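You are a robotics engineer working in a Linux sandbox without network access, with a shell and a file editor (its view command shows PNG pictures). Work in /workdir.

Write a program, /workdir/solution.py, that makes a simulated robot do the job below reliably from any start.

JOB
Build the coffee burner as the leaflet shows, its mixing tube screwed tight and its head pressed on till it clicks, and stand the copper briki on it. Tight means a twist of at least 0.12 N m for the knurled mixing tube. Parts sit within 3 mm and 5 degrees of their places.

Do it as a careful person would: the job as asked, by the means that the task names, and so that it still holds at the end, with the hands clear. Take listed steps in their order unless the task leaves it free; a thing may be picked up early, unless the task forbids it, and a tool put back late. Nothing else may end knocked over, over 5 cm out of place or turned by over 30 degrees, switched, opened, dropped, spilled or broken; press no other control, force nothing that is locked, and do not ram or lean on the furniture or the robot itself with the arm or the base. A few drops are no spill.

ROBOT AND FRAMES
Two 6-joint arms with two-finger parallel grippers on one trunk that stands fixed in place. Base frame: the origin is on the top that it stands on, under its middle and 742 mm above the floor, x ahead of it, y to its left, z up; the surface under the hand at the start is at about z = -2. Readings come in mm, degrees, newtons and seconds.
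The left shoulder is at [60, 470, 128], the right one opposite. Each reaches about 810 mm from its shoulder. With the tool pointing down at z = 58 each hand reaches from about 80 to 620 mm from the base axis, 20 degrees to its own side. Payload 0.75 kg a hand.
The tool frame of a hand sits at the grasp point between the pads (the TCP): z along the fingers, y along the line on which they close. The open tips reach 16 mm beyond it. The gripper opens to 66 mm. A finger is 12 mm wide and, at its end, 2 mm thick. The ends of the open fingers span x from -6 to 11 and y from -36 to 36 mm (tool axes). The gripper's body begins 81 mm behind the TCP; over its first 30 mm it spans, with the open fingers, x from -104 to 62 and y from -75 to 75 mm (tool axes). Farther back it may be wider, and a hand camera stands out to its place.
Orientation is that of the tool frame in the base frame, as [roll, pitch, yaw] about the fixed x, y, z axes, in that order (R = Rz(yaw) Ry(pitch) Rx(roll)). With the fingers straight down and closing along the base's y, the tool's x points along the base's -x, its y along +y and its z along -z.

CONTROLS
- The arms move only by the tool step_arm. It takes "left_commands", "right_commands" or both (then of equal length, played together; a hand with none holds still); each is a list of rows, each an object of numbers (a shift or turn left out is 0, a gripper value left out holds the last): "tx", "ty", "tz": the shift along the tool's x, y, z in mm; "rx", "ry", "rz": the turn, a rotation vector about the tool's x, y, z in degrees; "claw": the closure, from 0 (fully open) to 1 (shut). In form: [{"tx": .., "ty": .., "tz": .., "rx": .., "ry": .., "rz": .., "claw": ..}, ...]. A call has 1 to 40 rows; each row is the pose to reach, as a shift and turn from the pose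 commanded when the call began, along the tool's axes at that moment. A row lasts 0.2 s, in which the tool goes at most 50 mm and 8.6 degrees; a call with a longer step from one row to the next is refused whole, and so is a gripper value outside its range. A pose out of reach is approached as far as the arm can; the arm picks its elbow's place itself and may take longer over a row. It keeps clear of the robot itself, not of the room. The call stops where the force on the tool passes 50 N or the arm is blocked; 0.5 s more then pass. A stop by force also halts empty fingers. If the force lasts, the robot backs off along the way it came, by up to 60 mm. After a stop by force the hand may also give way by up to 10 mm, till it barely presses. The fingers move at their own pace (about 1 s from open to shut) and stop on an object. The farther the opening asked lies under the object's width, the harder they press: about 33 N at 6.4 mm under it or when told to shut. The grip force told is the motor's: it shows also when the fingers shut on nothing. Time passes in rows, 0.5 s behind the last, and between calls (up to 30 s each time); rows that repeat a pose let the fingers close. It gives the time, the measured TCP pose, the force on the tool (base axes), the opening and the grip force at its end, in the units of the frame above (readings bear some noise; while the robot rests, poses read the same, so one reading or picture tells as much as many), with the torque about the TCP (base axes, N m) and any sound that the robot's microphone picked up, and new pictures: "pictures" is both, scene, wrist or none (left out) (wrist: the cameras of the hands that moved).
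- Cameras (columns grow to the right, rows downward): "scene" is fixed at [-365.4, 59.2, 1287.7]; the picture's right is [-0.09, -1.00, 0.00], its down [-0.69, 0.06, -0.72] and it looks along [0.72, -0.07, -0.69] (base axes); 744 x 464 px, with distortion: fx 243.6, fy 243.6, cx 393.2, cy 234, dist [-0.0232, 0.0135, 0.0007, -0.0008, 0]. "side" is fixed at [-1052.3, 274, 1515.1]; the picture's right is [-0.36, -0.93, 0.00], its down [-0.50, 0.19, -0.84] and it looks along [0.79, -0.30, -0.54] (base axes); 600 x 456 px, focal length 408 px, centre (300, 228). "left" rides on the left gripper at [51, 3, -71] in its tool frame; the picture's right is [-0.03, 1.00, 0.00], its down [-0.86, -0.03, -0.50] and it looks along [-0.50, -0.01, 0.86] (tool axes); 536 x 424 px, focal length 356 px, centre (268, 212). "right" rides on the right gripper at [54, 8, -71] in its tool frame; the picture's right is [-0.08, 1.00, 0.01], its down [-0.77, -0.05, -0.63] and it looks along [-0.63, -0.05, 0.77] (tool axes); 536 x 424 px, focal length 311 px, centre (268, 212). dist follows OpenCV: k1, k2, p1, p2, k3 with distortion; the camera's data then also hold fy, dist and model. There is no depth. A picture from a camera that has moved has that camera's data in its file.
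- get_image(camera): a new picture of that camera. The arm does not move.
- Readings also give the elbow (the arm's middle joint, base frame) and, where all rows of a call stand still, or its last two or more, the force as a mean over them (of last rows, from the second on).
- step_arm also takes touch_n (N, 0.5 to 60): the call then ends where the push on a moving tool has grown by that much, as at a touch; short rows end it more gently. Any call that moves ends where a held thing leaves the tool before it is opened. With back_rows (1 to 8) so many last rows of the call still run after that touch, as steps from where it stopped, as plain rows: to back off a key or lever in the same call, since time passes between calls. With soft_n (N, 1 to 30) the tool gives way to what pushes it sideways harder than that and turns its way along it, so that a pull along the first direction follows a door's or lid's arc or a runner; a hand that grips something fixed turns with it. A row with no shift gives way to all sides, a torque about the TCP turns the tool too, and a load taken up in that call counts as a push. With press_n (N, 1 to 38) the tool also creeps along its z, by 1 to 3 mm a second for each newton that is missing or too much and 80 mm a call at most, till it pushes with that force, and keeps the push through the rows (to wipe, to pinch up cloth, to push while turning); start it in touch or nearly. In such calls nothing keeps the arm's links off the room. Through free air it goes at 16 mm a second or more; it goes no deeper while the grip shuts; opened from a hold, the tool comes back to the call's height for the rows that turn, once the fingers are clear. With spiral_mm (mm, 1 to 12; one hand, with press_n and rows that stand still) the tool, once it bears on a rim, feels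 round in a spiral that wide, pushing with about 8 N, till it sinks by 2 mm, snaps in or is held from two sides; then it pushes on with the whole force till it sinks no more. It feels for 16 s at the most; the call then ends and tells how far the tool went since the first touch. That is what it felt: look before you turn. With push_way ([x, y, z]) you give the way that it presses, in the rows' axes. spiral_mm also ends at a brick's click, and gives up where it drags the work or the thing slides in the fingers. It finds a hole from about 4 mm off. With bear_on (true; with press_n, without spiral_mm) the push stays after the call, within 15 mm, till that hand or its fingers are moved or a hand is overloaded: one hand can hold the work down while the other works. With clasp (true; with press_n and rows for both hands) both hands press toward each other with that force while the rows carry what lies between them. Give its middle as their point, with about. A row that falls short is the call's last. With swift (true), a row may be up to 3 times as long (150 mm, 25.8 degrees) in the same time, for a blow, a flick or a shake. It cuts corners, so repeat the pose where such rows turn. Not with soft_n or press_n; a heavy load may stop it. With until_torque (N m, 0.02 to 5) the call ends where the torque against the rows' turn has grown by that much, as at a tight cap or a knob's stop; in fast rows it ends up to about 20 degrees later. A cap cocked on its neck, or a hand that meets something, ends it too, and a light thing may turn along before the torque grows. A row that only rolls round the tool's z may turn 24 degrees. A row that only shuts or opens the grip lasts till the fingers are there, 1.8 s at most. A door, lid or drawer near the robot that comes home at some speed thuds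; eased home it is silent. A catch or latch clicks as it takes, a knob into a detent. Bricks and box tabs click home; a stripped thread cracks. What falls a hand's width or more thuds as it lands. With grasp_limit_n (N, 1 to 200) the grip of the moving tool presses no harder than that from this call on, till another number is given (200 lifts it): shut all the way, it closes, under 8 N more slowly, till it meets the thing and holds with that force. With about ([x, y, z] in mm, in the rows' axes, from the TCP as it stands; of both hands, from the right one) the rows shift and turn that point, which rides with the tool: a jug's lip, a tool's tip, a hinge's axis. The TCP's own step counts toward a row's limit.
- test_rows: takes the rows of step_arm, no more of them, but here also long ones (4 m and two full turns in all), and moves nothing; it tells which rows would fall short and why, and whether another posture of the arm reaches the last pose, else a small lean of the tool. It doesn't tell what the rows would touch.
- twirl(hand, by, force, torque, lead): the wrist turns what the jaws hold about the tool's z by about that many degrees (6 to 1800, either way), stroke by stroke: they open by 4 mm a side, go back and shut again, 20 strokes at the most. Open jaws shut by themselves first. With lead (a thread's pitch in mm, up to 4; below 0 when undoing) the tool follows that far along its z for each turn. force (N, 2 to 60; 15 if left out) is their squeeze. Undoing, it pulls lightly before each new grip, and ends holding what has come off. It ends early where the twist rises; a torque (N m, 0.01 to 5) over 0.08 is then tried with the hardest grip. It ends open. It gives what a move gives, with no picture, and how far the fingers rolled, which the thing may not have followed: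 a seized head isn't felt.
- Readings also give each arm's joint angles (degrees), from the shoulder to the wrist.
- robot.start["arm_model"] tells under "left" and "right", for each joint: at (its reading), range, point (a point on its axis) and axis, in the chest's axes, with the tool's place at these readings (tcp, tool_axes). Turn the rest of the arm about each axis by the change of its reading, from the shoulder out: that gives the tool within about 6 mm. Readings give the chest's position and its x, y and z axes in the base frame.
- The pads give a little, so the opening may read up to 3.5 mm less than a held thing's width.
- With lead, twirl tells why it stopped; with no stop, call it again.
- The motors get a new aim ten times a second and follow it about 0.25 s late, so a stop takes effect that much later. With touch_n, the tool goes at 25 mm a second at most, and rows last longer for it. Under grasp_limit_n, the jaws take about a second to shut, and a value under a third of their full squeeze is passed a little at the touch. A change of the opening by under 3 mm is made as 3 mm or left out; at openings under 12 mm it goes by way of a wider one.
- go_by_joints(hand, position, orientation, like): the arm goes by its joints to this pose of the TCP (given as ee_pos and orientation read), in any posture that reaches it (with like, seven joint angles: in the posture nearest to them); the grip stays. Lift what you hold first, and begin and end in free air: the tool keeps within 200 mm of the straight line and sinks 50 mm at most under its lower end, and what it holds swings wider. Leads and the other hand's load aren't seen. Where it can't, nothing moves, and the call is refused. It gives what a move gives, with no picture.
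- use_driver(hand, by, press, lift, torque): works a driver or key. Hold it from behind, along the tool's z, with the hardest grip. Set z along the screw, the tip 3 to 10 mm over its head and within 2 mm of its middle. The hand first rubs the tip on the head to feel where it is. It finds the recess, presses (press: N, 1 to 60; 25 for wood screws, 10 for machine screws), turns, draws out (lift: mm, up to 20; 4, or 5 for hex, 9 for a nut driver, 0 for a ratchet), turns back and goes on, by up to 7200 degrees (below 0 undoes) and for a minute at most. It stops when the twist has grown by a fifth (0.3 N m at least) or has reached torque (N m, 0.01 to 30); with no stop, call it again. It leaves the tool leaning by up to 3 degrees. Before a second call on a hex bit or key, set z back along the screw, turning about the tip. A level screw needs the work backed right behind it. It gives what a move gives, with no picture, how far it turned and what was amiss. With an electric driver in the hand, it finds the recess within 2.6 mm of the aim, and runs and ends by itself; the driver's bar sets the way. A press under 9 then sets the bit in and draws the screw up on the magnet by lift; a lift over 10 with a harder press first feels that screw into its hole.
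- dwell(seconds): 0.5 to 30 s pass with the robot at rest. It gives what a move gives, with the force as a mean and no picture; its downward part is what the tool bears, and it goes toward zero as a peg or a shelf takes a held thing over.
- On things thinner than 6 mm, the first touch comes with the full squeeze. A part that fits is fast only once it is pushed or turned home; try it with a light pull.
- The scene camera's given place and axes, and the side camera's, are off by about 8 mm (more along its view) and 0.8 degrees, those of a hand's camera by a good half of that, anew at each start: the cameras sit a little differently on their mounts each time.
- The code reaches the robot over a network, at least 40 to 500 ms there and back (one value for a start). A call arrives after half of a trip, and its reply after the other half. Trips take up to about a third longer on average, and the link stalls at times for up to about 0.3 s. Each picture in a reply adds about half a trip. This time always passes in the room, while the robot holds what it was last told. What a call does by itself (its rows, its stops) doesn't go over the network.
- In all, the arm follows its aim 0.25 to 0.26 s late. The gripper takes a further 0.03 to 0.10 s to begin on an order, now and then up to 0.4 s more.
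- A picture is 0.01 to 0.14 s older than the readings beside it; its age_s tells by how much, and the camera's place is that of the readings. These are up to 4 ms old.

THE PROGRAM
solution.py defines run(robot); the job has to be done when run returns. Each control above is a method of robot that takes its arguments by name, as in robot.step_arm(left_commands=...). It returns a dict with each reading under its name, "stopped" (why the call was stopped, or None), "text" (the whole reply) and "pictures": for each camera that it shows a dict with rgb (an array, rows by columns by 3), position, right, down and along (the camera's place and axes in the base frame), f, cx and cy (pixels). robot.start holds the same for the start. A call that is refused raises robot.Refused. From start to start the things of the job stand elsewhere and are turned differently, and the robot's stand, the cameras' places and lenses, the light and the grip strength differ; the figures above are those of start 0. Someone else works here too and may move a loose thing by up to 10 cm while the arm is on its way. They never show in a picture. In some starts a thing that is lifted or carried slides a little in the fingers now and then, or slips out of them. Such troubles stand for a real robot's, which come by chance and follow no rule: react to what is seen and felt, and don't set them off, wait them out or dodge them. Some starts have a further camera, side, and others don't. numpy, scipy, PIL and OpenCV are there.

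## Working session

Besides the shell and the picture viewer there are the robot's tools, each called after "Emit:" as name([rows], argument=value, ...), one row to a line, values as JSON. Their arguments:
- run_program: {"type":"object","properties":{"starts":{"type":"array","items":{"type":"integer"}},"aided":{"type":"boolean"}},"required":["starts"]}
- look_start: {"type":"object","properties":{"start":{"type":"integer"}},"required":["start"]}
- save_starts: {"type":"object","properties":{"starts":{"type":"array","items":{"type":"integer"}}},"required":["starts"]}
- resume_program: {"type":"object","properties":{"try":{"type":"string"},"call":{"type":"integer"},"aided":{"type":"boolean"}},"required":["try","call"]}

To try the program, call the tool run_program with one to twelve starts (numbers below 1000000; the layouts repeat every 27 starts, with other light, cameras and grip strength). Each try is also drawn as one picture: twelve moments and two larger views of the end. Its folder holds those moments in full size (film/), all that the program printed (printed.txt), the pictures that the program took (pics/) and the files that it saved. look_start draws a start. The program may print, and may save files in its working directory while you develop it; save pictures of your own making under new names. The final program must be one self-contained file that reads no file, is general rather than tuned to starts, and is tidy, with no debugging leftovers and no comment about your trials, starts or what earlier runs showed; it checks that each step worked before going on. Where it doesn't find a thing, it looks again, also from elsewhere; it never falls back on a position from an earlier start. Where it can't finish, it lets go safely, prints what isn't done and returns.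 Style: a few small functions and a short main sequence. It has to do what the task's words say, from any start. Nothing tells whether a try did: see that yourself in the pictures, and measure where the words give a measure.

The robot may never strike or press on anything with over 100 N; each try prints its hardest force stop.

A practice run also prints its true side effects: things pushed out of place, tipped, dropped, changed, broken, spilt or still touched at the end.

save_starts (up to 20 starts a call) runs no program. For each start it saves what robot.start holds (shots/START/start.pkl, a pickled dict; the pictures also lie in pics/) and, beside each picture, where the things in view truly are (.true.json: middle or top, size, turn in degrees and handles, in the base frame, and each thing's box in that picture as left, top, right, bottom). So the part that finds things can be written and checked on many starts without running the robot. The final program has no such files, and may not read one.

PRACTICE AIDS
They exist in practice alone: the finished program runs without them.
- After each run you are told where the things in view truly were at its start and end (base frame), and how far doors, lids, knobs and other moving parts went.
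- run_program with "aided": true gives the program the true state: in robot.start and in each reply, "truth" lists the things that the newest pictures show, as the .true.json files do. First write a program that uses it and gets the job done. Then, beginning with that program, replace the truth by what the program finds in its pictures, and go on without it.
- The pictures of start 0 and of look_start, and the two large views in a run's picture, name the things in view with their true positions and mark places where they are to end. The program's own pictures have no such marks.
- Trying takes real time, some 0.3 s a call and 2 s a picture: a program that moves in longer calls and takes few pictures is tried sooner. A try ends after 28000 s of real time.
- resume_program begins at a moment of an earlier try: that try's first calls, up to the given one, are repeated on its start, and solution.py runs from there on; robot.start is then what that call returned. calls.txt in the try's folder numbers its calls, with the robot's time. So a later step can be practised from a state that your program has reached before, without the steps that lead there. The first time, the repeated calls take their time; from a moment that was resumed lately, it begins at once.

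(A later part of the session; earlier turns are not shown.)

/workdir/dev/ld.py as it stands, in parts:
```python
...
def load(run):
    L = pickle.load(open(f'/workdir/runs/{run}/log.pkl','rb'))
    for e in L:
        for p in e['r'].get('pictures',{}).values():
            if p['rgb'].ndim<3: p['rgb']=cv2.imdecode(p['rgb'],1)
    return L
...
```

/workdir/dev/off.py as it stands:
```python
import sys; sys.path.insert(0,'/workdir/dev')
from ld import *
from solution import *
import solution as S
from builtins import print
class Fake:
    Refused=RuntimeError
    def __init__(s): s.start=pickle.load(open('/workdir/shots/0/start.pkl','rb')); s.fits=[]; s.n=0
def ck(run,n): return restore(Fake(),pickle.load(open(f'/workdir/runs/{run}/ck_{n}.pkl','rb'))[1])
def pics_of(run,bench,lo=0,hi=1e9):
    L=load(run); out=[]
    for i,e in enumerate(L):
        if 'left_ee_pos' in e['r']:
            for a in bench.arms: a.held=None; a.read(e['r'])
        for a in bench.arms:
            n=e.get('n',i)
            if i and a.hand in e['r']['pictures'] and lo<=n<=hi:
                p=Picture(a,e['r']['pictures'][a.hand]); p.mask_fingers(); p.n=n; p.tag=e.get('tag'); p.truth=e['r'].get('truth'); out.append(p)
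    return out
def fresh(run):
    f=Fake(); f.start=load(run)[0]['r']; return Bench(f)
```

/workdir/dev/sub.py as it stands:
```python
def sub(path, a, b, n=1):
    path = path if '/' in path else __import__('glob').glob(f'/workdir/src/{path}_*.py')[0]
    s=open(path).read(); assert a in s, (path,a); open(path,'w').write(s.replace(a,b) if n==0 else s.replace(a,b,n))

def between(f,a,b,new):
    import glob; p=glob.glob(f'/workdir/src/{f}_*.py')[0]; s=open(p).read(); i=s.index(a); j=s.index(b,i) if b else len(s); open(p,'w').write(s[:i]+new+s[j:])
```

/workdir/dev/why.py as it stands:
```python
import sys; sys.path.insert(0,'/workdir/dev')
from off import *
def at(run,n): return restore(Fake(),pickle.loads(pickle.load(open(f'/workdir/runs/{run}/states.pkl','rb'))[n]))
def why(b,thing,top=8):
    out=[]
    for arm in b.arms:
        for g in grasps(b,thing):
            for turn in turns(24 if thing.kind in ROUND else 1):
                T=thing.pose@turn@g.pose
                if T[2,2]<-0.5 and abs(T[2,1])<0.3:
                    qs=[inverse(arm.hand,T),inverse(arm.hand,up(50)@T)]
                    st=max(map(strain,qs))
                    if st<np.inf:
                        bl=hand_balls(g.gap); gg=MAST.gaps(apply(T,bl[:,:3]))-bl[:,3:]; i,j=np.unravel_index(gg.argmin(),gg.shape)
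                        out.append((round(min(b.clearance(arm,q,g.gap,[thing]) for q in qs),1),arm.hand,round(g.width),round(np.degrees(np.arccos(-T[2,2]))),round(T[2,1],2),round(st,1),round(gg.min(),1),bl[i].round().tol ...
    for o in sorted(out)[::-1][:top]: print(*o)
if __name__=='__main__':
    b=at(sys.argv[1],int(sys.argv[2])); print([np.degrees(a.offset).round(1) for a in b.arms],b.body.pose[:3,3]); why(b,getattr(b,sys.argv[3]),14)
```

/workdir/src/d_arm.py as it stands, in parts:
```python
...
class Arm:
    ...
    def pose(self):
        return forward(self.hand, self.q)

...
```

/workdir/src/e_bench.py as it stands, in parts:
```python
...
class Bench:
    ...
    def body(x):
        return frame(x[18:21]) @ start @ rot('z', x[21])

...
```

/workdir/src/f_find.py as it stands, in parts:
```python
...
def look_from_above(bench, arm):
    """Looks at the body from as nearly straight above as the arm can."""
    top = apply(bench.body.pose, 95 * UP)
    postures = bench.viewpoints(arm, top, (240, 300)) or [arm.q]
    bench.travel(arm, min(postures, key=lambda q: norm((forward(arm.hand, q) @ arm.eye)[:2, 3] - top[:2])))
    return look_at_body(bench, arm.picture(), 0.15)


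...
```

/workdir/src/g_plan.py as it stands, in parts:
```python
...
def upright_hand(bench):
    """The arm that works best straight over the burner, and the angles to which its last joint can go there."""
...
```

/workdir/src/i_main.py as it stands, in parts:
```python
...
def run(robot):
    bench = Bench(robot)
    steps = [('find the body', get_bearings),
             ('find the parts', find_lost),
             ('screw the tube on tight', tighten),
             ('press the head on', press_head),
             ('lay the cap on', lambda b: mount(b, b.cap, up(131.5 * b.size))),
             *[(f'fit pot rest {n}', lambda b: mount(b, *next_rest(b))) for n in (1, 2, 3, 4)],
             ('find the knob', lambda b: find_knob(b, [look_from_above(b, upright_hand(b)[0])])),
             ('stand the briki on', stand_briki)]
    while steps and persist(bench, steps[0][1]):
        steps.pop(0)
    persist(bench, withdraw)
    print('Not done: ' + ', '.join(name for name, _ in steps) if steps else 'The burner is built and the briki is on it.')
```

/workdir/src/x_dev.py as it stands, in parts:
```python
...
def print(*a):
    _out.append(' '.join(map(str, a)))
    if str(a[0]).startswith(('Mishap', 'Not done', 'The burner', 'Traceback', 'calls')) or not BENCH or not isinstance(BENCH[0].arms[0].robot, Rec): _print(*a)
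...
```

Emit:
run_program(starts=[220,221,222,223], aided=true)

```text
start 220: the program ran to its end; ended at 1027 s after 644 calls; force stops 0; side effects: none; picture: runs/034_start220/film.png
truly, at the start (base frame, mm): burner body middle [225.0, 34.0, 53.0], turned -61.0 degrees; flame cap middle [190.0, 222.0, 2.0], turned -83.0 degrees; pot rest middle [36.0, -132.0, 36.0], turned -115.0 degrees; pot rest middle [70.0, -148.0, 36.0], turned -115.0 degrees; pot rest middle [103.0, -163.0, 36.0], turned -115.0 degrees; pot rest middle [137.0, -179.0, 36.0], turned -115.0 degrees; copper briki middle [218.0, -337.0, 40.0], turned 40.0 degrees; knurled mixing tube middle [112.0, 174.0, 7.0], turned 125.0 degrees; burner head middle [97.0, 327.0, 3.0], turned -79.0 degrees; leaflet middle [502.0, 7.0, 123.0], turned -83.0 degrees; pot rest rack middle [80.0, -169.0, 6.0], turned -115.0 degrees; ouzo glass middle [601.0, -441.0, 52.0], turned -9.0 degrees
truly, at the end (base frame, mm): burner body middle [224.0, 35.0, 53.0], turned -62.0 degrees; flame cap middle [224.0, 35.0, 139.0], turned 7.0 degrees; pot rest middle [256.0, 52.0, 125.0], turned 28.0 degrees; pot rest middle [243.0, 3.0, 125.0], turned -62.0 degrees; pot rest middle [192.0, 17.0, 125.0], turned -152.0 degrees; pot rest middle [207.0, 67.0, 125.0], turned 120.0 degrees; copper briki middle [218.0, -337.0, 40.0], turned 40.0 degrees; knurled mixing tube middle [224.0, 35.0, 111.0], turned -47.0 degrees; burner head middle [224.0, 35.0, 131.0], turned 41.0 degrees; cappuccino cup middle [550.0, 558.0, 32.0], turned -115.0 degrees
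Mishap: no hand has room over the burner
Mishap: no hand has room over the burner
Mishap: no hand has room over the burner
Mishap: no hand has room over the burner
Mishap: no hand has room over the burner
Mishap: no hand has room over the burner
Mishap: no hand has room over the burner
Mishap: no hand has room over the burner
Mishap: no hand has room over the burner
Mishap: no hand has room over the burner
Mishap: no hand has room over the burner
Mishap: no hand has room over the burner
Not done: find the knob, stand the briki on
calls 644 cpu 83

start 221: the program ran to its end; ended at 1191 s after 596 calls; force stops 0; side effects: none; picture: runs/034_start221/film.png
truly, at the start (base frame, mm): burner body middle [184.0, -15.0, 46.0], turned -154.0 degrees; flame cap middle [24.0, 93.0, -1.0], turned 76.0 degrees; pot rest middle [237.0, -303.0, 30.0], turned -164.0 degrees; pot rest middle [246.0, -336.0, 30.0], turned -164.0 degrees; pot rest middle [256.0, -368.0, 30.0], turned -164.0 degrees; pot rest middle [266.0, -401.0, 30.0], turned -164.0 degrees; copper briki middle [61.0, -247.0, 35.0], turned -4.0 degrees; knurled mixing tube middle [55.0, 177.0, 4.0], turned 19.0 degrees; burner head middle [258.0, 122.0, 1.0], turned 69.0 degrees; ouzo glass middle [376.0, -619.0, 46.0], turned -131.0 degrees; pot rest rack middle [238.0, -356.0, 3.0], turned -164.0 degrees; cappuccino cup middle [602.0, 369.0, 30.0], turned -125.0 degrees; wine jug middle [650.0, 676.0, 49.0], turned -50.0 degrees
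truly, at the end (base frame, mm): burner body middle [175.0, -27.0, 46.0], turned -158.0 degrees; flame cap middle [175.0, -27.0, 125.0], turned 80.0 degrees; pot rest middle [164.0, 5.0, 112.0], turned 112.0 degrees; pot rest middle [144.0, -40.0, 112.0], turned -159.0 degrees; pot rest middle [207.0, -16.0, 112.0], turned 22.0 degrees; pot rest middle [189.0, -58.0, 112.0], turned -68.0 degrees; copper briki middle [61.0, -247.0, 35.0], turned -4.0 degrees; knurled mixing tube middle [175.0, -27.0, 99.0], turned -72.0 degrees; burner head middle [175.0, -27.0, 117.0], turned 46.0 degrees; pot rest rack middle [236.0, -360.0, 3.0], turned -164.0 degrees; ouzo glass middle [376.0, -619.0, 46.0], turned -131.0 degrees
Mishap: no hand has room over the burner
Mishap: no hand has room over the burner
Mishap: no hand has room over the burner
Mishap: no hand has room over the burner
Mishap: no hand has room over the burner
Mishap: no hand has room over the burner
Mishap: no hand has room over the burner
Mishap: no hand has room over the burner
Mishap: no hand has room over the burner
Mishap: no hand has room over the burner
Mishap: no hand has room over the burner
Mishap: no hand has room over the burner
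Not done: find the knob, stand the briki on
calls 596 cpu 59

start 222: the program ran to its end; ended at 1029 s after 524 calls; force stops 0; side effects: none; picture: runs/034_start222/film.png
truly, at the start (base frame, mm): burner body middle [145.0, 99.0, 49.0], turned 36.0 degrees; flame cap middle [178.0, 398.0, 2.0], turned -157.0 degrees; pot rest middle [53.0, -284.0, 33.0], turned -39.0 degrees; pot rest middle [75.0, -258.0, 33.0], turned -39.0 degrees; pot rest middle [96.0, -232.0, 33.0], turned -39.0 degrees; pot rest middle [117.0, -207.0, 33.0], turned -39.0 degrees; copper briki middle [223.0, -104.0, 37.0], turned 21.0 degrees; knurled mixing tube middle [-4.0, -82.0, 7.0], turned -26.0 degrees; burner head middle [200.0, 260.0, 4.0], turned 83.0 degrees; leaflet middle [454.0, -7.0, 136.0], turned -94.0 degrees; pot rest rack middle [96.0, -254.0, 6.0], turned -39.0 degrees
truly, at the end (base frame, mm): burner body middle [144.0, 104.0, 49.0], turned 28.0 degrees; flame cap middle [145.0, 104.0, 126.0], turned -100.0 degrees; pot rest middle [129.0, 133.0, 113.0], turned 118.0 degrees; pot rest middle [116.0, 90.0, 113.0], turned -152.0 degrees; pot rest middle [174.0, 119.0, 113.0], turned 28.0 degrees; pot rest middle [161.0, 75.0, 114.0], turned -62.0 degrees; copper briki middle [223.0, -104.0, 37.0], turned 21.0 degrees; burner head middle [144.0, 104.0, 119.0], turned 65.0 degrees; pot rest rack middle [96.0, -258.0, 6.0], turned -40.0 degrees; ouzo glass middle [562.0, -489.0, 48.0], turned -32.0 degrees
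Mishap: no hand has room over the burner
Mishap: no hand has room over the burner
Mishap: no hand has room over the burner
Mishap: no hand has room over the burner
Mishap: no hand has room over the burner
Mishap: no hand has room over the burner
Mishap: no hand has room over the burner
Mishap: no hand has room over the burner
Mishap: no hand has room over the burner
Mishap: no hand has room over the burner
Mishap: no hand has room over the burner
Mishap: no hand has room over the burner
Not done: find the knob, stand the briki on
calls 524 cpu 64

start 223: the program ran to its end; ended at 1703 s after 1184 calls; force stops 0; side effects: none; picture: runs/034_start223/film.png
truly, at the start (base frame, mm): burner body middle [185.0, 116.0, 52.0], turned -77.0 degrees; flame cap middle [268.0, 411.0, 4.0], turned 24.0 degrees; pot rest middle [11.0, -127.0, 36.0], turned -89.0 degrees; pot rest middle [45.0, -127.0, 36.0], turned -89.0 degrees; pot rest middle [80.0, -126.0, 36.0], turned -89.0 degrees; pot rest middle [115.0, -126.0, 36.0], turned -89.0 degrees; copper briki middle [211.0, -27.0, 40.0], turned 163.0 degrees; knurled mixing tube middle [330.0, 37.0, 9.0], turned 28.0 degrees; burner head middle [314.0, 204.0, 5.0], turned 133.0 degrees; leaflet middle [489.0, 31.0, 134.0], turned -98.0 degrees; pot rest rack middle [63.0, -141.0, 8.0], turned -89.0 degrees; cappuccino cup middle [496.0, 596.0, 30.0], turned -66.0 degrees
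truly, at the end (base frame, mm): burner body middle [183.0, 118.0, 52.0], turned -77.0 degrees; flame cap middle [183.0, 118.0, 133.0], turned -24.0 degrees; pot rest middle [217.0, 125.0, 120.0], turned 12.0 degrees; pot rest middle [171.0, 1.0, 0.0], turned 17.0 degrees; pot rest middle [176.0, 152.0, 120.0], turned 103.0 degrees; pot rest middle [150.0, 112.0, 120.0], turned -167.0 degrees; copper briki middle [211.0, -27.0, 40.0], turned 163.0 degrees; knurled mixing tube middle [183.0, 118.0, 107.0], turned 88.0 degrees; burner head middle [183.0, 118.0, 125.0], turned 99.0 degrees; cappuccino cup middle [496.0, 596.0, 30.0], turned -66.0 degrees; ouzo glass middle [570.0, -411.0, 53.0], turned -32.0 degrees
Mishap: the rest is not seen where it should be
Mishap: the rest is not seen where it should be
Mishap: the rest is out of reach
Mishap: the rest is out of reach
Mishap: the rest is out of reach
Mishap: the rest is out of reach
Mishap: the rest is out of reach
Mishap: the rest is out of reach
Mishap: the rest is out of reach
Mishap: the rest is out of reach
Mishap: the rest is out of reach
Mishap: the rest is out of reach
Mishap: the rest is out of reach
Not done: fit pot rest 4, find the knob, stand the briki on
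calls 1184 cpu 158
```

```bash
cd /workdir && python - <<'E'
import sys; sys.path.insert(0,'dev')
from sub import sub
sub('src/i_main.py', "look_from_above(b, upright_hand(b)[0])", "look_from_above(b, b.arms[int(b.body.pose[1, 3] < 0)])")
E
grep -n "Mishap\|^==" runs/034_start223/out.txt | cut -c1-150 | head -60; cat dev/o.sh
```

```text
18:== #98 tube cost 7.4 left lean 90 w 21.4 to [ 68.48 157.65   8.65]
28:== #119 tube cost 3.7 left lean 49 w 21.4 to [187.06 115.84  90.23]
45:== #160 tighten left 31
77:== #469 head cost 0.5 left lean 0 w 41.2 to [185.86 117.23 123.28]
90:== #489 press left 31
98:== #503 cap cost 1.7 left lean 12 w 42.3 to [185.72 116.95 125.9 ]
112:== #524 rest cost 6.4 right lean 25 w 41.3 to [138.49 106.47  85.17]
128:== #553 rest cost 1.2 left lean 0 w 41.3 to [176.13 165.48  85.69]
144:== #579 rest cost 3.5 right lean 41 w 41.3 to [232.58 126.76  85.3 ]
161:== #610 rest cost 3.5 right lean 25 w 41.3 to [195.08  69.66  84.55]
180:Mishap: the rest is not seen where it should be
189:== #684 rest cost 2.0 right lean 25 w 41.3 to [137.71 107.3   85.22]
205:== #708 rest cost 25.5 left lean 90 w 13.6 to [211.36 310.35  -0.09]
214:== #737 rest cost 12.5 left lean 49 w 13.6 to [196.2   70.58  85.68]
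245:Mishap: the rest is not seen where it should be
253:== #822 rest cost inf left lean 0 w 41.3 to [196.11  69.76  85.06]
254:Mishap: the rest is out of reach
258:== #858 rest cost inf left lean 0 w 41.3 to [196.11  69.76  85.06]
259:Mishap: the rest is out of reach
263:== #894 rest cost inf left lean 0 w 41.3 to [196.11  69.76  85.06]
264:Mishap: the rest is out of reach
268:== #930 rest cost inf left lean 0 w 41.3 to [196.11  69.76  85.06]
269:Mishap: the rest is out of reach
273:== #966 rest cost inf left lean 0 w 41.3 to [196.11  69.76  85.06]
274:Mishap: the rest is out of reach
278:== #1002 rest cost inf left lean 0 w 41.3 to [196.11  69.76  85.06]
279:Mishap: the rest is out of reach
283:== #1038 rest cost inf left lean 0 w 41.3 to [196.11  69.76  85.06]
284:Mishap: the rest is out of reach
288:== #1074 rest cost inf left lean 0 w 41.3 to [196.11  69.76  85.06]
289:Mishap: the rest is out of reach
293:== #1110 rest cost inf left lean 0 w 41.3 to [196.11  69.76  85.06]
294:Mishap: the rest is out of reach
298:== #1146 rest cost inf left lean 0 w 41.3 to [196.11  69.76  85.06]
299:Mishap: the rest is out of reach
303:== #1182 rest cost inf left lean 0 w 41.3 to [196.11  69.76  85.06]
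304:Mishap: the rest is out of reach
#!/bin/bash
# o.sh 033_217 FROM-PATTERN [TO-PATTERN]
r=${1/_/_start}
grep -v -e ' land ' -e 'truth' -e 'sunk 0' -e ' tint' -e 'search rest 0.[0-3]' -e 'joints allow.*\]"\] \[' /workdir/runs/$r/out.txt | cut -c1-170 | sed -n "/$2/,/${3:-XXXX}/p"
```

```bash
cd /workdir && dev/o.sh 034_223 '#579' '#858'; dev/o.sh 034_223 '#160' '#469'; cat dev/err.py dev/tr.py
```

```text
   #579 look body 0.87 [-0.12  0.1  -0.17] [-0.07  0.01 -0.05] 1
   #579 look rest 0.79 [-0.44  0.44 -0.13] [-0.17 -0.04  0.16] 0.69
   seat rest [ 0.52  0.34 -0.13 -0.01  0.18  0.16]
== #579 rest cost 3.5 right lean 41 w 41.3 to [232.58 126.76  85.3 ]
   #585 look rest 0.64 [1.37 1.21 0.72] [-0.41  0.1   0.63] 0.98
   #589 down [ 0.18  0.2  -0.54 -0.25  0.15  0.16]
   #590 grip 40.5 -0.8
   #594 in hand rest 0.81 [-0.04  1.69 -0.18] [ 1.15 -0.12  0.35]
   #596 look body 0.78 [ 0.52  1.05 -0.32] [ 0.1   0.03 -0.15] 1
   #596 in hand rest 0.79 [-0.01  0.4  -0.63] [-0.04  0.08 -0.56]
   #598 over [ 0.38  0.43 23.85] [ 0.11 -0.18  0.08]
   #610 look body 0.49 [-0.64 -0.19 -0.36] [ 0.05  0.04 -0.11] 1
   #610 look rest 0.67 [0.02 0.81 0.29] [-0.67 -0.35 -0.02] 0.89
   seat rest [ 0.18  0.78  0.29 -0.73 -0.21 -0.02]
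== #610 rest cost 3.5 right lean 25 w 41.3 to [195.08  69.66  84.55]
   #615 look rest 0.98 [ 1.73  0.79 -0.07] [-0.05 -0.   -0.22] 1
   #619 down [-0.45  0.51 -0.13  0.33  0.01 -0.04]
   #620 grip 40.5 -0.8
   #623 in hand rest 0.95 [-10.46  -2.25  -0.21] [-1.84  8.5   0.2 ]
   #623 look body 0.81 [-0.48 -0.23  0.48] [-0.05  0.08  0.2 ] 1
   #629 over [ 0.42 -0.3  23.77] [ 0.14 -0.17  0.26]
   #637 heard: thud
   #640 look body 0.91 [0.39 0.39 0.09] [-0.02  0.04  0.02] 1
   #642 look rest 0.14 [-1.22 -1.31  0.45] [ 0.51 -0.65 -0.07] 0.97
   #644 look rest 0.19 [ 0.56 -0.8   0.35] [ 0.44  0.43 -0.12] 0.95
   #646 look rest 0.14 [1.16 1.   0.4 ] [-0.31  0.13  0.14] 0.86
Mishap: the rest is not seen where it should be
   !! #646 ['taken'] [66.0, 66.0]
   search rest 0.9 [336.33  99.49  -0.09] [ 0. -1.  0.]
== #684 rest cost 2.0 right lean 25 w 41.3 to [137.71 107.3   85.22]
   #688 look rest 0.83 [1.5  0.21 0.09] [ 0.16 -0.09  0.16] 1
   #692 down [ 0.85 -0.33 -0.26  0.11  0.23  0.1 ]
   #693 grip 40.5 -0.8
   #696 in hand rest 0.8 [-1.24  2.44 -1.5 ] [ 2.66  1.11 -0.2 ]
   #696 look body 0.79 [1.27 0.63 0.38] [ 0.08 -0.1  -0.07] 1
   #698 over [ 0.21  0.   23.79] [-0.11  0.07 -0.15]
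   #708 look body 0.71 [-0.28  0.14  0.21] [ 0.02 -0.    0.08] 0.68
   #708 look rest 0.8 [-0.45  0.22  1.9 ] [-1.74  0.03  0.15] 0.97
   seat rest [ 0.4  -0.32  1.9   1.69 -0.4   0.15]
== #708 rest cost 25.5 left lean 90 w 13.6 to [211.36 310.35  -0.09]
   #714 look rest 0.81 [ 3.86  1.44 -0.4 ] [-0.3   0.06 -0.18] 1
   #718 down [-0.35 -0.4  -0.62  0.1   0.05 -0.11]
   #719 grip 12.4 -1.2
   #724 in hand rest 0.83 [ 0.58 -0.19  1.06] [-0.87 -3.27  0.24]
   #732 over [ 0.47 -0.3   3.38] [ 0.04 -0.36  0.36]
== #737 rest cost 12.5 left lean 49 w 13.6 to [196.2   70.58  85.68]
   #741 look rest 0.88 [ 0.4  -0.87 -1.15] [-0.02 -0.08  0.31] 1
   #745 down [0.17 0.02 0.53 0.02 0.02 0.12]
   #748 grip 12.4 -1.2
   #752 in hand rest 0.9 [ 3.17  1.25 -0.57] [ 1.34 -2.32 -0.63]
   #754 look body 0.75 [-0.45 -1.06 -0.33] [-0.04  0.    0.13] 1
   #754 in hand rest 0.89 [ 0.1  -0.03 -0.03] [ 0.02 -0.04  0.18]
   #758 over [-0.21  0.36 25.46] [-0.02  0.12  0.21]
   sunk 1.5
   sunk 2.5
   sunk 2.0
   #768 over [-0.37  0.2  24.36] [ 0.24  0.12 -0.14]
   #781 look body 0.71 [ 0.42  0.37 -0.22] [ 0.13 -0.04 -0.13] 1
   #781 look rest 0.2 [0.17 0.63 0.6 ] [-0.02  0.35 -0.15] 0.95
   #783 look rest 0.09 [ 2.32  1.32 -1.05] [-0.84  2.18 -0.41] 0.99
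   #785 look rest 0.1 [ 1.52 -1.11  0.3 ] [0.88 0.61 0.16] 0.91
Mishap: the rest is not seen where it should be
   !! #785 ['taken'] [66.0, 66.0]
   search rest 0.9 [191.75 -26.85  -0.09] [ 0. -1.  0.]
== #822 rest cost inf left lean 0 w 41.3 to [196.11  69.76  85.06]
Mishap: the rest is out of reach
   !! #822 ['taken'] [66.0, 66.0]
   search rest 0.89 [196.01 -29.56  -0.09] [ 0. -1.  0.]
== #858 rest cost inf left lean 0 w 41.3 to [196.11  69.76  85.06]
   #160 look body 0.54 [-1.    1.07  0.05] [0.06 0.05 0.54] 0.77
   #160 look tube 0.86 [ 0.08 -0.07  1.3 ] [0.09 1.69 0.11] 1
   seat tube [ 0.06 -0.09  1.3   0.46  1.62  0.11]
== #160 tighten left 31
   #163 look body 0.86 [ 0.3  -0.48  0.08] [-0.04 -0.05  0.17] 1
   #167 down [-0.14  0.29 -0.51  0.17  0.1  -0.02]
   #177 grip 20.2 -1.2
      stroke 15 0.078 0.015 [ 0 -3 -2 -1 -3  0 -1  3  1  4  4  0  1  3  0  0] 34 0 4.6
   #212 look body 0.78 [-0.58 -0.08  0.01] [-0.04 -0.04  0.09] 1
   #217 look body 0.86 [-0.14  0.12 -0.2 ] [-0.01  0.01 -0.29] 1
   #221 down [ 0.31 -0.05 -0.41  0.13  0.26  0.07]
   #231 grip 20.2 -1.2
      stroke 15 0.069 0.031 [6 7 5 2 7 3 5 1 3 0 3 4 4 4 5 4] 37 0 4.3
   #269 look body 0.8 [-0.8   0.34  0.33] [-0.02 -0.    0.26] 1
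   #274 look body 0.87 [ 0.45  0.23 -0.18] [ 0.01 -0.02  0.04] 1
   #278 down [ 0.1  -0.29 -0.58  0.02  0.05 -0.15]
   #288 grip 20.4 -1.0
      stroke 15 0.068 0.034 [ 7  5  4  2  6  5  6 -1  5  2  6  0  1  3 -2  3] 38 0 4.5
   #327 look body 0.81 [-0.7   0.29 -0.16] [0.01 0.01 0.07] 1
   #331 look body 0.87 [0.52 0.02 0.13] [ 0.01 -0.01 -0.02] 1
   #335 down [ 0.59 -0.26  0.05  0.17  0.15  0.06]
   #345 grip 20.2 -1.2
      stroke 15 0.085 0.018 [ 2  2  2  2  3  0  2  0 -3  0  2 -3 -3  2  3  6] 35 0 4.5
   #381 look body 0.8 [-0.55 -0.16  0.15] [-0.03  0.02  0.08] 1
   #385 look body 0.86 [ 0.28  0.07 -0.18] [ 0.01 -0.02 -0.11] 1
   #389 down [ 0.43 -0.09 -0.49  0.16  0.3  -0.1 ]
   #399 grip 20.1 -1.3
      stroke 15 0.086 0.137 [22 24 23 22 20 21 18 18  2  1 -3 19 -1 22 30 30] 28 14 1.0
   #428 look body 0.81 [ 1.48 -0.29  0.3 ] [ 0.02 -0.13 -0.95] 1
   #431 look body 0.87 [-0.82  0.43 -0.32] [-0.02  0.07  0.01] 1
   #437 down [-0.15 -0.2  -0.95  0.25  0.02  0.11]
   #447 grip 20.2 -1.2
      stroke 12 0.068 0.212 [ 9  7 17 19 22 26 28 29 27 24 25 23 26 20 20 22] 21 14 4.5
   #469 look body 0.85 [ 0.47 -0.08 -0.06] [ 0.08 -0.01  0.01] 1
"""err.py run...: believed minus true position of the held thing relative to the body (body axes), whenever it changes by a look"""
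import sys,glob; sys.path.insert(0,'/workdir/dev')
from why import *
NM={'tube':'knurled mixing tube','head':'burner head','cap':'flame cap','briki':'copper briki','rest':'pot rest'}
MID={'tube':(0,0,20),'head':(0,0,7.5),'cap':(0,0,6.3),'rest':(-14.5,0,34.3),'briki':(40,0,44)}
def series(run):
    L=pickle.load(open(f'/workdir/runs/{run}/log.pkl','rb')); st=pickle.load(open(f'/workdir/runs/{run}/states.pkl','rb'))
    for e in L:
        if e['n'] not in st or 'truth' not in e['r']: continue
        s=pickle.loads(st[e['n']]); a=[a for a in s['arms'] if a['held']]
        if not a: continue
        t=s['things'][a[0]['held']]; body=s['things'][0]['pose']; tr=e['r']['truth']; tb=[x for x in tr if x['name']=='burner body']; c=apply(t['pose'],np.array(MID[t['kind']])*s['size'])
        tt=[x for x in tr if x['name']==NM[t['kind']]]
        if not tb or not tt: continue
        x=min(tt,key=lambda x:norm(x['centre']-c)); rel=np.array(x['centre'])-(*tb[0]['centre'][:2],tb[0]['foot_top_z'][0])
        yield e,a[0],t,(c-body[:3,3]-rel)@t['pose'][:3,:3],x
if __name__=='__main__':
    for e,a,t,d,x in series(sys.argv[1]):
        if int(sys.argv[2])<=e['n']<=int(sys.argv[3]): print(e['n'],t['kind'],d.round(1),'tilt',x['tilt'],round(np.degrees(np.arccos(t['pose'][2,2])),1),'z',t['pose'][2,3].round(1),e['r'].get(a['hand']+'_force'),'lag',np.degrees(a['joints']-a['aim']).round(2))
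"""tr.py run a b names...: truth along the calls"""
import sys; sys.path.insert(0,'/workdir/dev')
import pickle,numpy as np
L=pickle.load(open(f'/workdir/runs/{sys.argv[1]}/log.pkl','rb'))
for e in L:
    if int(sys.argv[2])<=e['n']<=int(sys.argv[3]):
        r=e['r']; h='left' if 'left' in str(list(e['kw'].items())[:1]) else 'right'
        print(e['n'],e['name'][:4],r.get(h+'_joint angles',[0])[-1],r.get(h+'_ee_pos'),r.get(h+'_force'),r.get(h+'_ft_torque',[0]*3)[2],r.get(h+'_gripper_width'),[(t['centre'],t['yaw'],t['tilt'],*[(k,v) for k,v in t.items() if k not in('name','centre','yaw','tilt','size','foot_top_z','box')]) for t in r.get('truth',[]) if any(k in t['name'] for k in sys.argv[4:])])
```

```bash
cd /workdir && python dev/err.py 034_start223 620 640; python dev/err.py 034_start223 752 781; grep -n "land" runs/034_start223/out.txt | sed -n '/#630/,/#638/p;/#759/,/#779/p' | head -30; python - <<'E'
import pickle,numpy as np
L=pickle.load(open('/workdir/runs/034_start223/log.pkl','rb'))
for e in L:
    if 632<=e['n']<=640 or 772<=e['n']<=781:
        r=e['r']; print(e['n'],e['name'],r.get('left_gripper_width'),r.get('right_gripper_width'),r.get('heard'),[(t['centre'],t['yaw'],t['tilt']) for t in r.get('truth',[]) if t['name']=='pot rest' and t['centre'][1]<105 and t['centre'][1]>-50])
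E
```

```text
620 rest [-3.5 -4.3  0.6] tilt 1 0.0 z 2.8 [-1.4, -0.7, 3.8] lag [ 0.42  0.08  0.46 -0.22 -0.27 -0.08]
621 rest [-2.7 -3.9  0.7] tilt 1 0.3 z 46.9 [0.7, 0.8, -4.5] lag [-0.09  1.27  1.21  0.11 -0.27  0.17]
622 rest [ 0.8 -1.3 -0.3] tilt 1 0.1 z 130.9 [-0.7, -10.8, -3.2] lag [-0.16  0.31  1.57 -0.07 -0.32  0.71]
623 rest [ 0.7 -6.2 -2.3] tilt 1 8.6 z 130.7 None lag [-0.16  0.31  1.57 -0.07 -0.32  0.71]
624 rest [-0.4 -4.6 -2.3] tilt 9 0.1 z 131.4 [-0.3, 14.0, 1.6] lag [-0.04  1.8   0.85  0.3  -0.25 -0.39]
625 rest [ 0.5 -4.8 -1.6] tilt 8 0.2 z 106.0 [-0.1, 12.4, 2.0] lag [ 0.32  1.6   1.1   0.38 -0.58 -0.05]
626 rest [ 0.1 -5.5 -2. ] tilt 9 0.4 z 110.5 [-0.1, 10.0, 0.7] lag [ 0.01  2.04  0.59  0.21 -0.07  0.22]
627 rest [-0.6 -5.3 -1.7] tilt 9 0.4 z 109.8 [-0.7, 7.6, 1.4] lag [-0.    1.32  0.71 -0.14 -0.25 -0.14]
628 rest [ 0.  -5.5 -1.8] tilt 9 0.4 z 109.7 [-0.2, 3.8, 0.2] lag [-0.04  1.3   0.59 -0.05 -0.09  0.6 ]
629 rest [ 0.1 -4.6 -1.7] tilt 9 0.2 z 108.8 [-0.9, 2.9, -1.2] lag [ 0.    1.32  0.72 -0.11 -0.16  0.06]
630 rest [-0.5 -4.5 -1.4] tilt 9 0.2 z 105.2 [-0.3, -1.8, 1.3] lag [ 0.01  0.32  0.59  0.19 -0.06 -0.  ]
631 rest [ 0.2 -4.7 -1.3] tilt 9 0.6 z 100.4 [-0.7, -3.7, 0.2] lag [ 0.    0.4   0.68  0.17 -0.06  0.1 ]
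632 rest [ 0.1 -4.6 -1.6] tilt 9 1.1 z 95.2 [-0.3, -3.0, 0.3] lag [-0.01  0.43  0.69  0.2  -0.07  0.  ]
633 rest [-0.4 -5.5 -1.4] tilt 8 1.4 z 90.6 [-0.4, -0.2, 0.8] lag [ 0.    0.37  0.72  0.18 -0.14  0.1 ]
634 rest [-0.7 -5.6 -2.2] tilt 8 1.7 z 87.8 [-0.2, -3.9, 2.2] lag [ 0.05  0.14  0.8   0.09 -0.17  0.01]
635 rest [-0.7 -5.6 -2.2] tilt 8 1.7 z 87.8 [-0.3, -2.4, 2.0] lag [0.   0.21 0.6  0.19 0.03 0.  ]
752 rest [0.9 1.  0.6] tilt 1 2.3 z 129.8 None lag [ 0.17  0.3   0.6  -0.35 -0.33 -0.16]
753 rest [ 0.3  0.2 -0.3] tilt 44 41.9 z 163.3 [-2.7, 6.8, -2.8] lag [ 0.11  0.28  1.28  0.12 -0.19  0.08]
754 rest [0.1 0.9 0.6] tilt 44 41.8 z 163.3 None lag [ 0.11  0.28  1.28  0.12 -0.19  0.08]
755 rest [ 0.   1.4 -0.3] tilt 3 0.2 z 131.6 [-0.2, -1.3, 1.6] lag [ 0.2   0.39  0.24 -0.19 -0.02  0.35]
756 rest [-0.5  1.5  0.2] tilt 3 0.3 z 111.2 [-0.3, 0.0, 1.8] lag [-0.15  0.3   0.1  -0.61 -0.02  0.15]
757 rest [-0.4  2.   0.3] tilt 3 0.3 z 111.3 [-0.2, 0.0, 0.2] lag [-0.35  0.25  0.56 -0.22 -0.12 -0.62]
758 rest [-0.4  1.2 -0.1] tilt 3 0.1 z 110.8 [-0.3, 2.5, 0.2] lag [ 0.03  0.27  0.57 -0.58 -0.19 -0.18]
759 rest [-0.1  1.7  0.6] tilt 3 0.6 z 106.4 [0.4, 3.6, 1.6] lag [-0.02  0.19  0.57 -0.33 -0.11  0.  ]
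760 rest [-0.5  1.3  0.3] tilt 4 1.0 z 106.1 [0.2, 6.4, 6.7] lag [ 0.   -0.15  0.56  0.27  0.12  0.  ]
761 rest [0.  2.5 0.1] tilt 5 1.3 z 105.9 [0.3, 1.4, 5.7] lag [0.03 0.15 0.37 0.46 0.22 0.  ]
762 rest [-0.8  2.9  0.1] tilt 6 1.9 z 105.9 [0.3, 5.9, 5.3] lag [-0.04 -0.19  0.55  0.27  0.06  0.  ]
763 rest [-1.1  1.5 -0.1] tilt 7 1.6 z 105.6 [1.0, 3.1, 7.4] lag [ 0.18 -0.08  0.28  0.65  0.29  0.  ]
764 rest [-0.3  2.5 -0.1] tilt 8 2.3 z 105.6 [0.2, 5.3, 5.8] lag [-0.01 -0.11  0.45  0.18  0.28 -0.  ]
765 rest [-0.5  2.4 -0.8] tilt 10 1.9 z 104.9 [3.1, 5.8, 7.4] lag [ 0.33 -0.03  0.18  1.01  0.5  -0.  ]
766 rest [-0.8  2.7 -1. ] tilt 11 2.7 z 104.7 [0.3, 5.1, 5.1] lag [-0.03 -0.01  0.41  0.28  0.35 -0.  ]
767 rest [-0.6  3.2 -0.8] tilt 14 0.3 z 110.2 [0.4, -8.1, -0.3] lag [ 0.26  1.62  0.18 -0.3  -0.05 -0.4 ]
768 rest [-0.8  2.9 -1.2] tilt 14 0.3 z 109.7 [-0.1, 1.8, 1.2] lag [ 0.    0.43  0.58 -0.56 -0.02 -0.48]
769 rest [-1.2  2.7 -0.2] tilt 14 0.8 z 104.5 [-0.4, 1.8, 0.9] lag [-0.    0.28  0.57 -0.32 -0.27 -0.01]
770 rest [-0.4  3.3 -0.7] tilt 14 1.3 z 99.9 [-0.6, 1.3, 0.9] lag [ 0.01  0.18  0.58 -0.32 -0.3   0.01]
771 rest [-0.2  2.6 -0.5] tilt 14 2.0 z 94.0 [1.3, 2.3, 0.4] lag [-0.01  0.38  0.54 -0.44 -0.21  0.  ]
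772 rest [-0.6  3.5 -0.9] tilt 14 2.5 z 89.5 [0.3, 0.6, 1.3] lag [ 0.01  0.2   0.55 -0.32 -0.22 -0.  ]
773 rest [-0.4  3.2 -0.2] tilt 14 2.9 z 86.1 [0.7, 0.8, 0.8] lag [ 0.02  0.15  0.59 -0.32 -0.28  0.01]
774 rest [-0.2  3.2 -0.8] tilt 14 3.0 z 85.5 [0.1, 2.0, 1.7] lag [-0.    0.24  0.55 -0.22 -0.12  0.  ]
169:      #630 land 20.1 [0.31 0.09]
170:      #631 land 15.2 [0.32 0.07]
171:      #632 land 9.9 [ 0.4  -0.06]
172:      #633 land 5.2 [0.37 0.06]
173:      #634 land 2.4 [0.31 0.16]
174:      #635 land 2.4 [0.31 0.16]
197:      #699 land 19.6 [ 0.24 -0.38]
198:      #700 land 14.4 [-0.26 -0.1 ]
199:      #701 land 6.8 [-0.41 -0.96]
200:      #702 land 0.9 [-1.17 -1.62]
201:      #703 land 0.8 [-0.96 -0.92]
212:      #733 land 2.2 [ 0.19 -0.1 ]
213:      #734 land 2.2 [ 0.19 -0.1 ]
217:      #746 land 2.6 
218:      #747 land 2.6 
225:      #759 land 21.0 [-0.7   0.56]
225:      #759 land 21.0 [-0.7   0.56]
226:      #760 land 20.6 [1.11 1.04]
226:      #760 land 20.6 [1.11 1.04]
228:      #762 land 20.2 [ 4.11 -0.05]
228:      #762 land 20.2 [ 4.11 -0.05]
230:      #764 land 19.8 [6.05 0.58]
230:      #764 land 19.8 [6.05 0.58]
232:      #766 land 18.8 [8.43 1.48]
232:      #766 land 18.8 [8.43 1.48]
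235:      #769 land 19.2 [-0.76 -0.18]
235:      #769 land 19.2 [-0.76 -0.18]
236:      #770 land 14.5 [-1.03 -0.56]
236:      #770 land 14.5 [-1.03 -0.56]
237:      #771 land 8.6 [-1.81 -0.51]
632 step_arm 66.0 40.5 None [([195.0, 86.0, 130.0], -77.0, 9)]
633 step_arm 66.0 40.5 None [([196.0, 86.0, 125.0], -77.0, 8)]
634 step_arm 66.0 40.5 None [([196.0, 86.0, 123.0], -77.0, 8)]
635 step_arm 66.0 40.5 None [([196.0, 86.0, 123.0], -77.0, 8)]
636 step_arm 66.0 40.5 None [([196.0, 86.0, 123.0], -77.0, 8)]
637 step_arm 66.0 51.3 thud [([329.0, 66.0, 2.0], 146.0, 93)]
638 step_arm 66.0 51.3 None [([332.0, 66.0, 0.0], 148.0, 90)]
639 step_arm 66.0 66.0 None [([332.0, 66.0, 0.0], 148.0, 90)]
640 get_image None None None [([332.0, 66.0, 0.0], 148.0, 90)]
772 step_arm 12.4 66.0 None [([186.0, 78.0, 124.0], -77.0, 14)]
773 step_arm 12.4 66.0 None [([186.0, 78.0, 120.0], -78.0, 14)]
774 step_arm 12.4 66.0 None [([186.0, 78.0, 120.0], -78.0, 14)]
775 step_arm 12.4 66.0 None [([186.0, 78.0, 120.0], -78.0, 14)]
776 step_arm 26.4 66.0 None [([173.0, 2.0, 2.0], 18.0, 90)]
777 step_arm 26.4 66.0 None [([171.0, 1.0, 0.0], 17.0, 90)]
778 step_arm 66.0 66.0 None [([171.0, 1.0, 0.0], 17.0, 90)]
779 get_image None None None [([171.0, 1.0, 0.0], 17.0, 90)]
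780 step_arm 66.0 66.0 None [([171.0, 1.0, 0.0], 17.0, 90)]
781 get_image None None None [([171.0, 1.0, 0.0], 17.0, 90)]
```

```bash
cd /workdir && python dev/ms.py 034_223:623,640,754,781 -c
```

```text
(no output)
```

View /workdir/tmp/a.png

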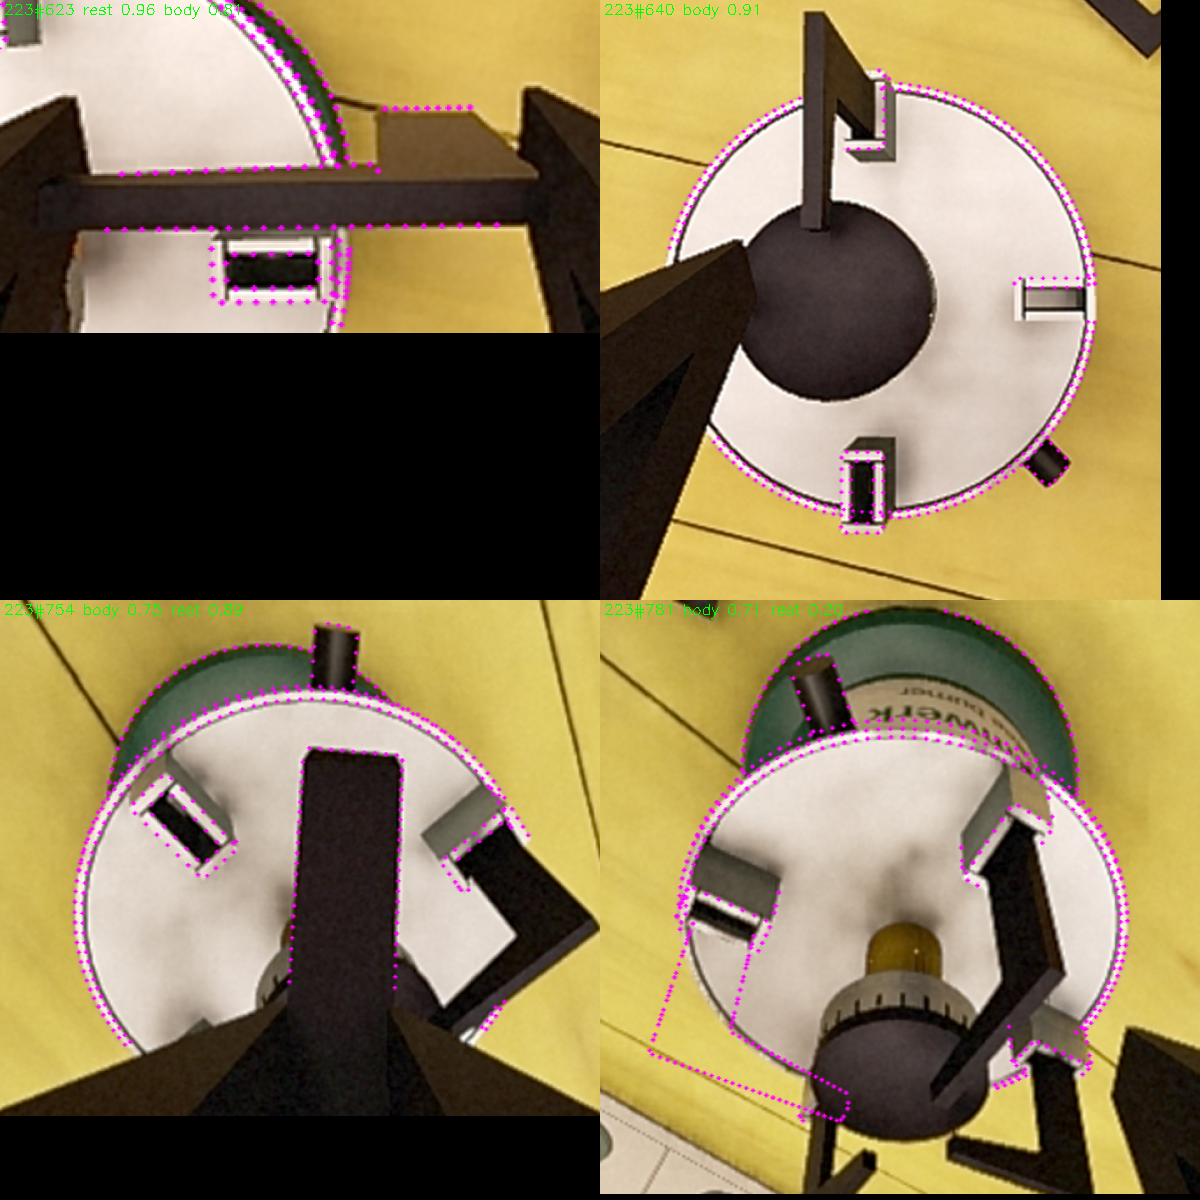

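```bash
cd /workdir && cat dev/ms.py dev/why.py
```

```text
"""ms.py run:n[,n..] ... [-c]: montage of fits across runs"""
import sys; sys.path.insert(0,'/workdir/dev')
from sh import *
import glob
a=[x for x in sys.argv[1:] if x[0]!='-']; crop='-c' in sys.argv; raw='-r' in sys.argv
N=sum(len(x.split(':')[1].split(',')) for x in a); cols=2 if N in(1,2,4) else 3 if N<=9 else 4 if N<=16 else 6; ims=[]; W=1200
for x in a:
    run,ns=x.split(':'); run=run.replace('_','_start') if 'start' not in run else run
    L=pickle.load(open(f'/workdir/runs/{run}/log.pkl','rb')); F=pickle.load(open(f'/workdir/runs/{run}/fits.pkl','rb')); SH={}
    for n in map(int,ns.split(',')):
        e=[e for e in L if e['n']==n and e['r']['pictures']][0]; p=list(e['r']['pictures'].values())[0]; it=[]; txt=''; rgb=cv2.imdecode(p['rgb'],1); free=None
        for f in {(f['n'],f['kind']):f for f in F}.values():
            if f['n']==n and not raw:
                if f['size'] not in SH: SH[f['size']]=dict(S.make_shapes(f['size']),mast=S.MAST,pedestal=S.PEDESTAL,leaflet=S.LEAFLET)
                sh=SH[f['size']]; b=S.inv(f['cam']); it.append((sh[f['kind']],b@f['pose'],[(sh[k],b@T) for k,T in f['others']])); txt+=' %s %.2f'%(f['kind'],f['score'])
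                class P: pass
                q=P(); q.opening=f['opening']; q.arm=P(); q.arm.eye=f['eye']; q.f=p['f']; q.centre=np.array([267.5,211.5]); q.project=lambda x:S.Picture.project(q,x); q.without=lambda x:S.Picture.without(q,x); q.free=np.ones(rgb.shape[:2],np.uint8); S.Picture.mask_fingers(q); free=q.free
        im=draw(rgb,it,p['f'],crop=crop,free=free); k=W/cols/max(im.shape[:2]); im=cv2.resize(im,None,fx=k,fy=k,interpolation=cv2.INTER_AREA)
        cv2.putText(im,'%s#%d'%(run.split('start')[1],n)+txt,(3,14),0,.5,(0,255,0),1); ims.append(im)
show('a.png',ims,min(cols,len(ims)))
import sys; sys.path.insert(0,'/workdir/dev')
from off import *
def at(run,n): return restore(Fake(),pickle.loads(pickle.load(open(f'/workdir/runs/{run}/states.pkl','rb'))[n]))
def why(b,thing,top=8):
    out=[]
    for arm in b.arms:
        for g in grasps(b,thing):
            for turn in turns(24 if thing.kind in ROUND else 1):
                T=thing.pose@turn@g.pose
                if T[2,2]<-0.5 and abs(T[2,1])<0.3:
                    qs=[inverse(arm.hand,T),inverse(arm.hand,up(50)@T)]
                    st=max(map(strain,qs))
                    if st<np.inf:
                        bl=hand_balls(g.gap); gg=MAST.gaps(apply(T,bl[:,:3]))-bl[:,3:]; i,j=np.unravel_index(gg.argmin(),gg.shape)
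                        out.append((round(min(b.clearance(arm,q,g.gap,[thing]) for q in qs),1),arm.hand,round(g.width),round(np.degrees(np.arccos(-T[2,2]))),round(T[2,1],2),round(st,1),round(gg.min(),1),bl[i].round().tolist(),j))
    for o in sorted(out)[::-1][:top]: print(*o)
if __name__=='__main__':
    b=at(sys.argv[1],int(sys.argv[2])); print([np.degrees(a.offset).round(1) for a in b.arms],b.body.pose[:3,3]); why(b,getattr(b,sys.argv[3]),14)
```

```bash
cd /workdir && cat dev/inh.py dev/inh2.py dev/off.py; python dev/ms.py 034_223:623,594,696,615 -r
```

```text
import sys,glob; sys.path.insert(0,'/workdir/dev')
from why import *
for run in sorted(sum([glob.glob(f'/workdir/runs/{g}') for g in sys.argv[1:]],[])):
    run=run.split('/')[-1]; L=pickle.load(open(f'/workdir/runs/{run}/log.pkl','rb')); ST=pickle.load(open(f'/workdir/runs/{run}/states.pkl','rb')); out=[]
    for l in open(f'/workdir/runs/{run}/out.txt'):
        if 'in hand' not in l: continue
        n=int(l.split()[0][1:]); b=restore(Fake(),pickle.loads(ST[n-1])); arm=[a for a in b.arms if a.held][0]; t=arm.held
        d=[e for e in L if e['n']==n][0]['r']['pictures'][arm.hand]; pic=Picture(arm,dict(d,rgb=cv2.imdecode(d['rgb'],1))); pic.mask_fingers(); pic.n=n
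        f=[b.match(pic,t,t.pose,spread(t.pose,(s,.5,s,.025,.09,.04),arm.pose@up(8))) for s in (2,6)]
        out.append('%s %.2f'%(t.kind[0],f[0][2])+(' [#%d %.2f %s %s]'%(n,f[1][2],(f[0][0]-t.pose)[:3,3].round(1),(f[1][0]-t.pose)[:3,3].round(1)) if f[1][2]>f[0][2]+.03 or apart(f[0][0],t.pose)>2.5 else ''))
    print(run[-3:],*out,flush=True)
import sys,glob; sys.path.insert(0,'/workdir/dev')
from why import *
for x in sys.argv[1:]:
    run,ns=x.split(':'); run=run.replace('_','_start'); L=pickle.load(open(f'/workdir/runs/{run}/log.pkl','rb')); ST=pickle.load(open(f'/workdir/runs/{run}/states.pkl','rb'))
    for n in map(int,ns.split(',')):
        b=restore(Fake(),pickle.loads(ST[n-1])); arm=[a for a in b.arms if a.held][0]; t=arm.held; A=arm.pose@up(8)
        d=[e for e in L if e['n']==n][0]['r']['pictures'][arm.hand]; pic=Picture(arm,dict(d,rgb=cv2.imdecode(d['rgb'],1))); pic.mask_fingers(); pic.n=n; o=[]
        for sg in ((2,.5,2,.025,.09,.04),(6,.5,6,.025,.09,.04),(1.5,.4,6,.008,.07,.02)):
            f=b.match(pic,t,t.pose,spread(t.pose,sg,A)); o.append('%.2f %s'%(f[2],' '.join('%.1f'%v for v in unframe(inv(A)@f[0]@inv(t.pose)@A)*np.repeat([1,57.3],3))))
        print(run[-3:],n,t.kind,round(arm.opening),' | '.join(o))
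import sys; sys.path.insert(0,'/workdir/dev')
from ld import *
from solution import *
import solution as S
from builtins import print
class Fake:
    Refused=RuntimeError
    def __init__(s): s.start=pickle.load(open('/workdir/shots/0/start.pkl','rb')); s.fits=[]; s.n=0
def ck(run,n): return restore(Fake(),pickle.load(open(f'/workdir/runs/{run}/ck_{n}.pkl','rb'))[1])
def pics_of(run,bench,lo=0,hi=1e9):
    L=load(run); out=[]
    for i,e in enumerate(L):
        if 'left_ee_pos' in e['r']:
            for a in bench.arms: a.held=None; a.read(e['r'])
        for a in bench.arms:
            n=e.get('n',i)
            if i and a.hand in e['r']['pictures'] and lo<=n<=hi:
                p=Picture(a,e['r']['pictures'][a.hand]); p.mask_fingers(); p.n=n; p.tag=e.get('tag'); p.truth=e['r'].get('truth'); out.append(p)
    return out
def fresh(run):
    f=Fake(); f.start=load(run)[0]['r']; return Bench(f)
```

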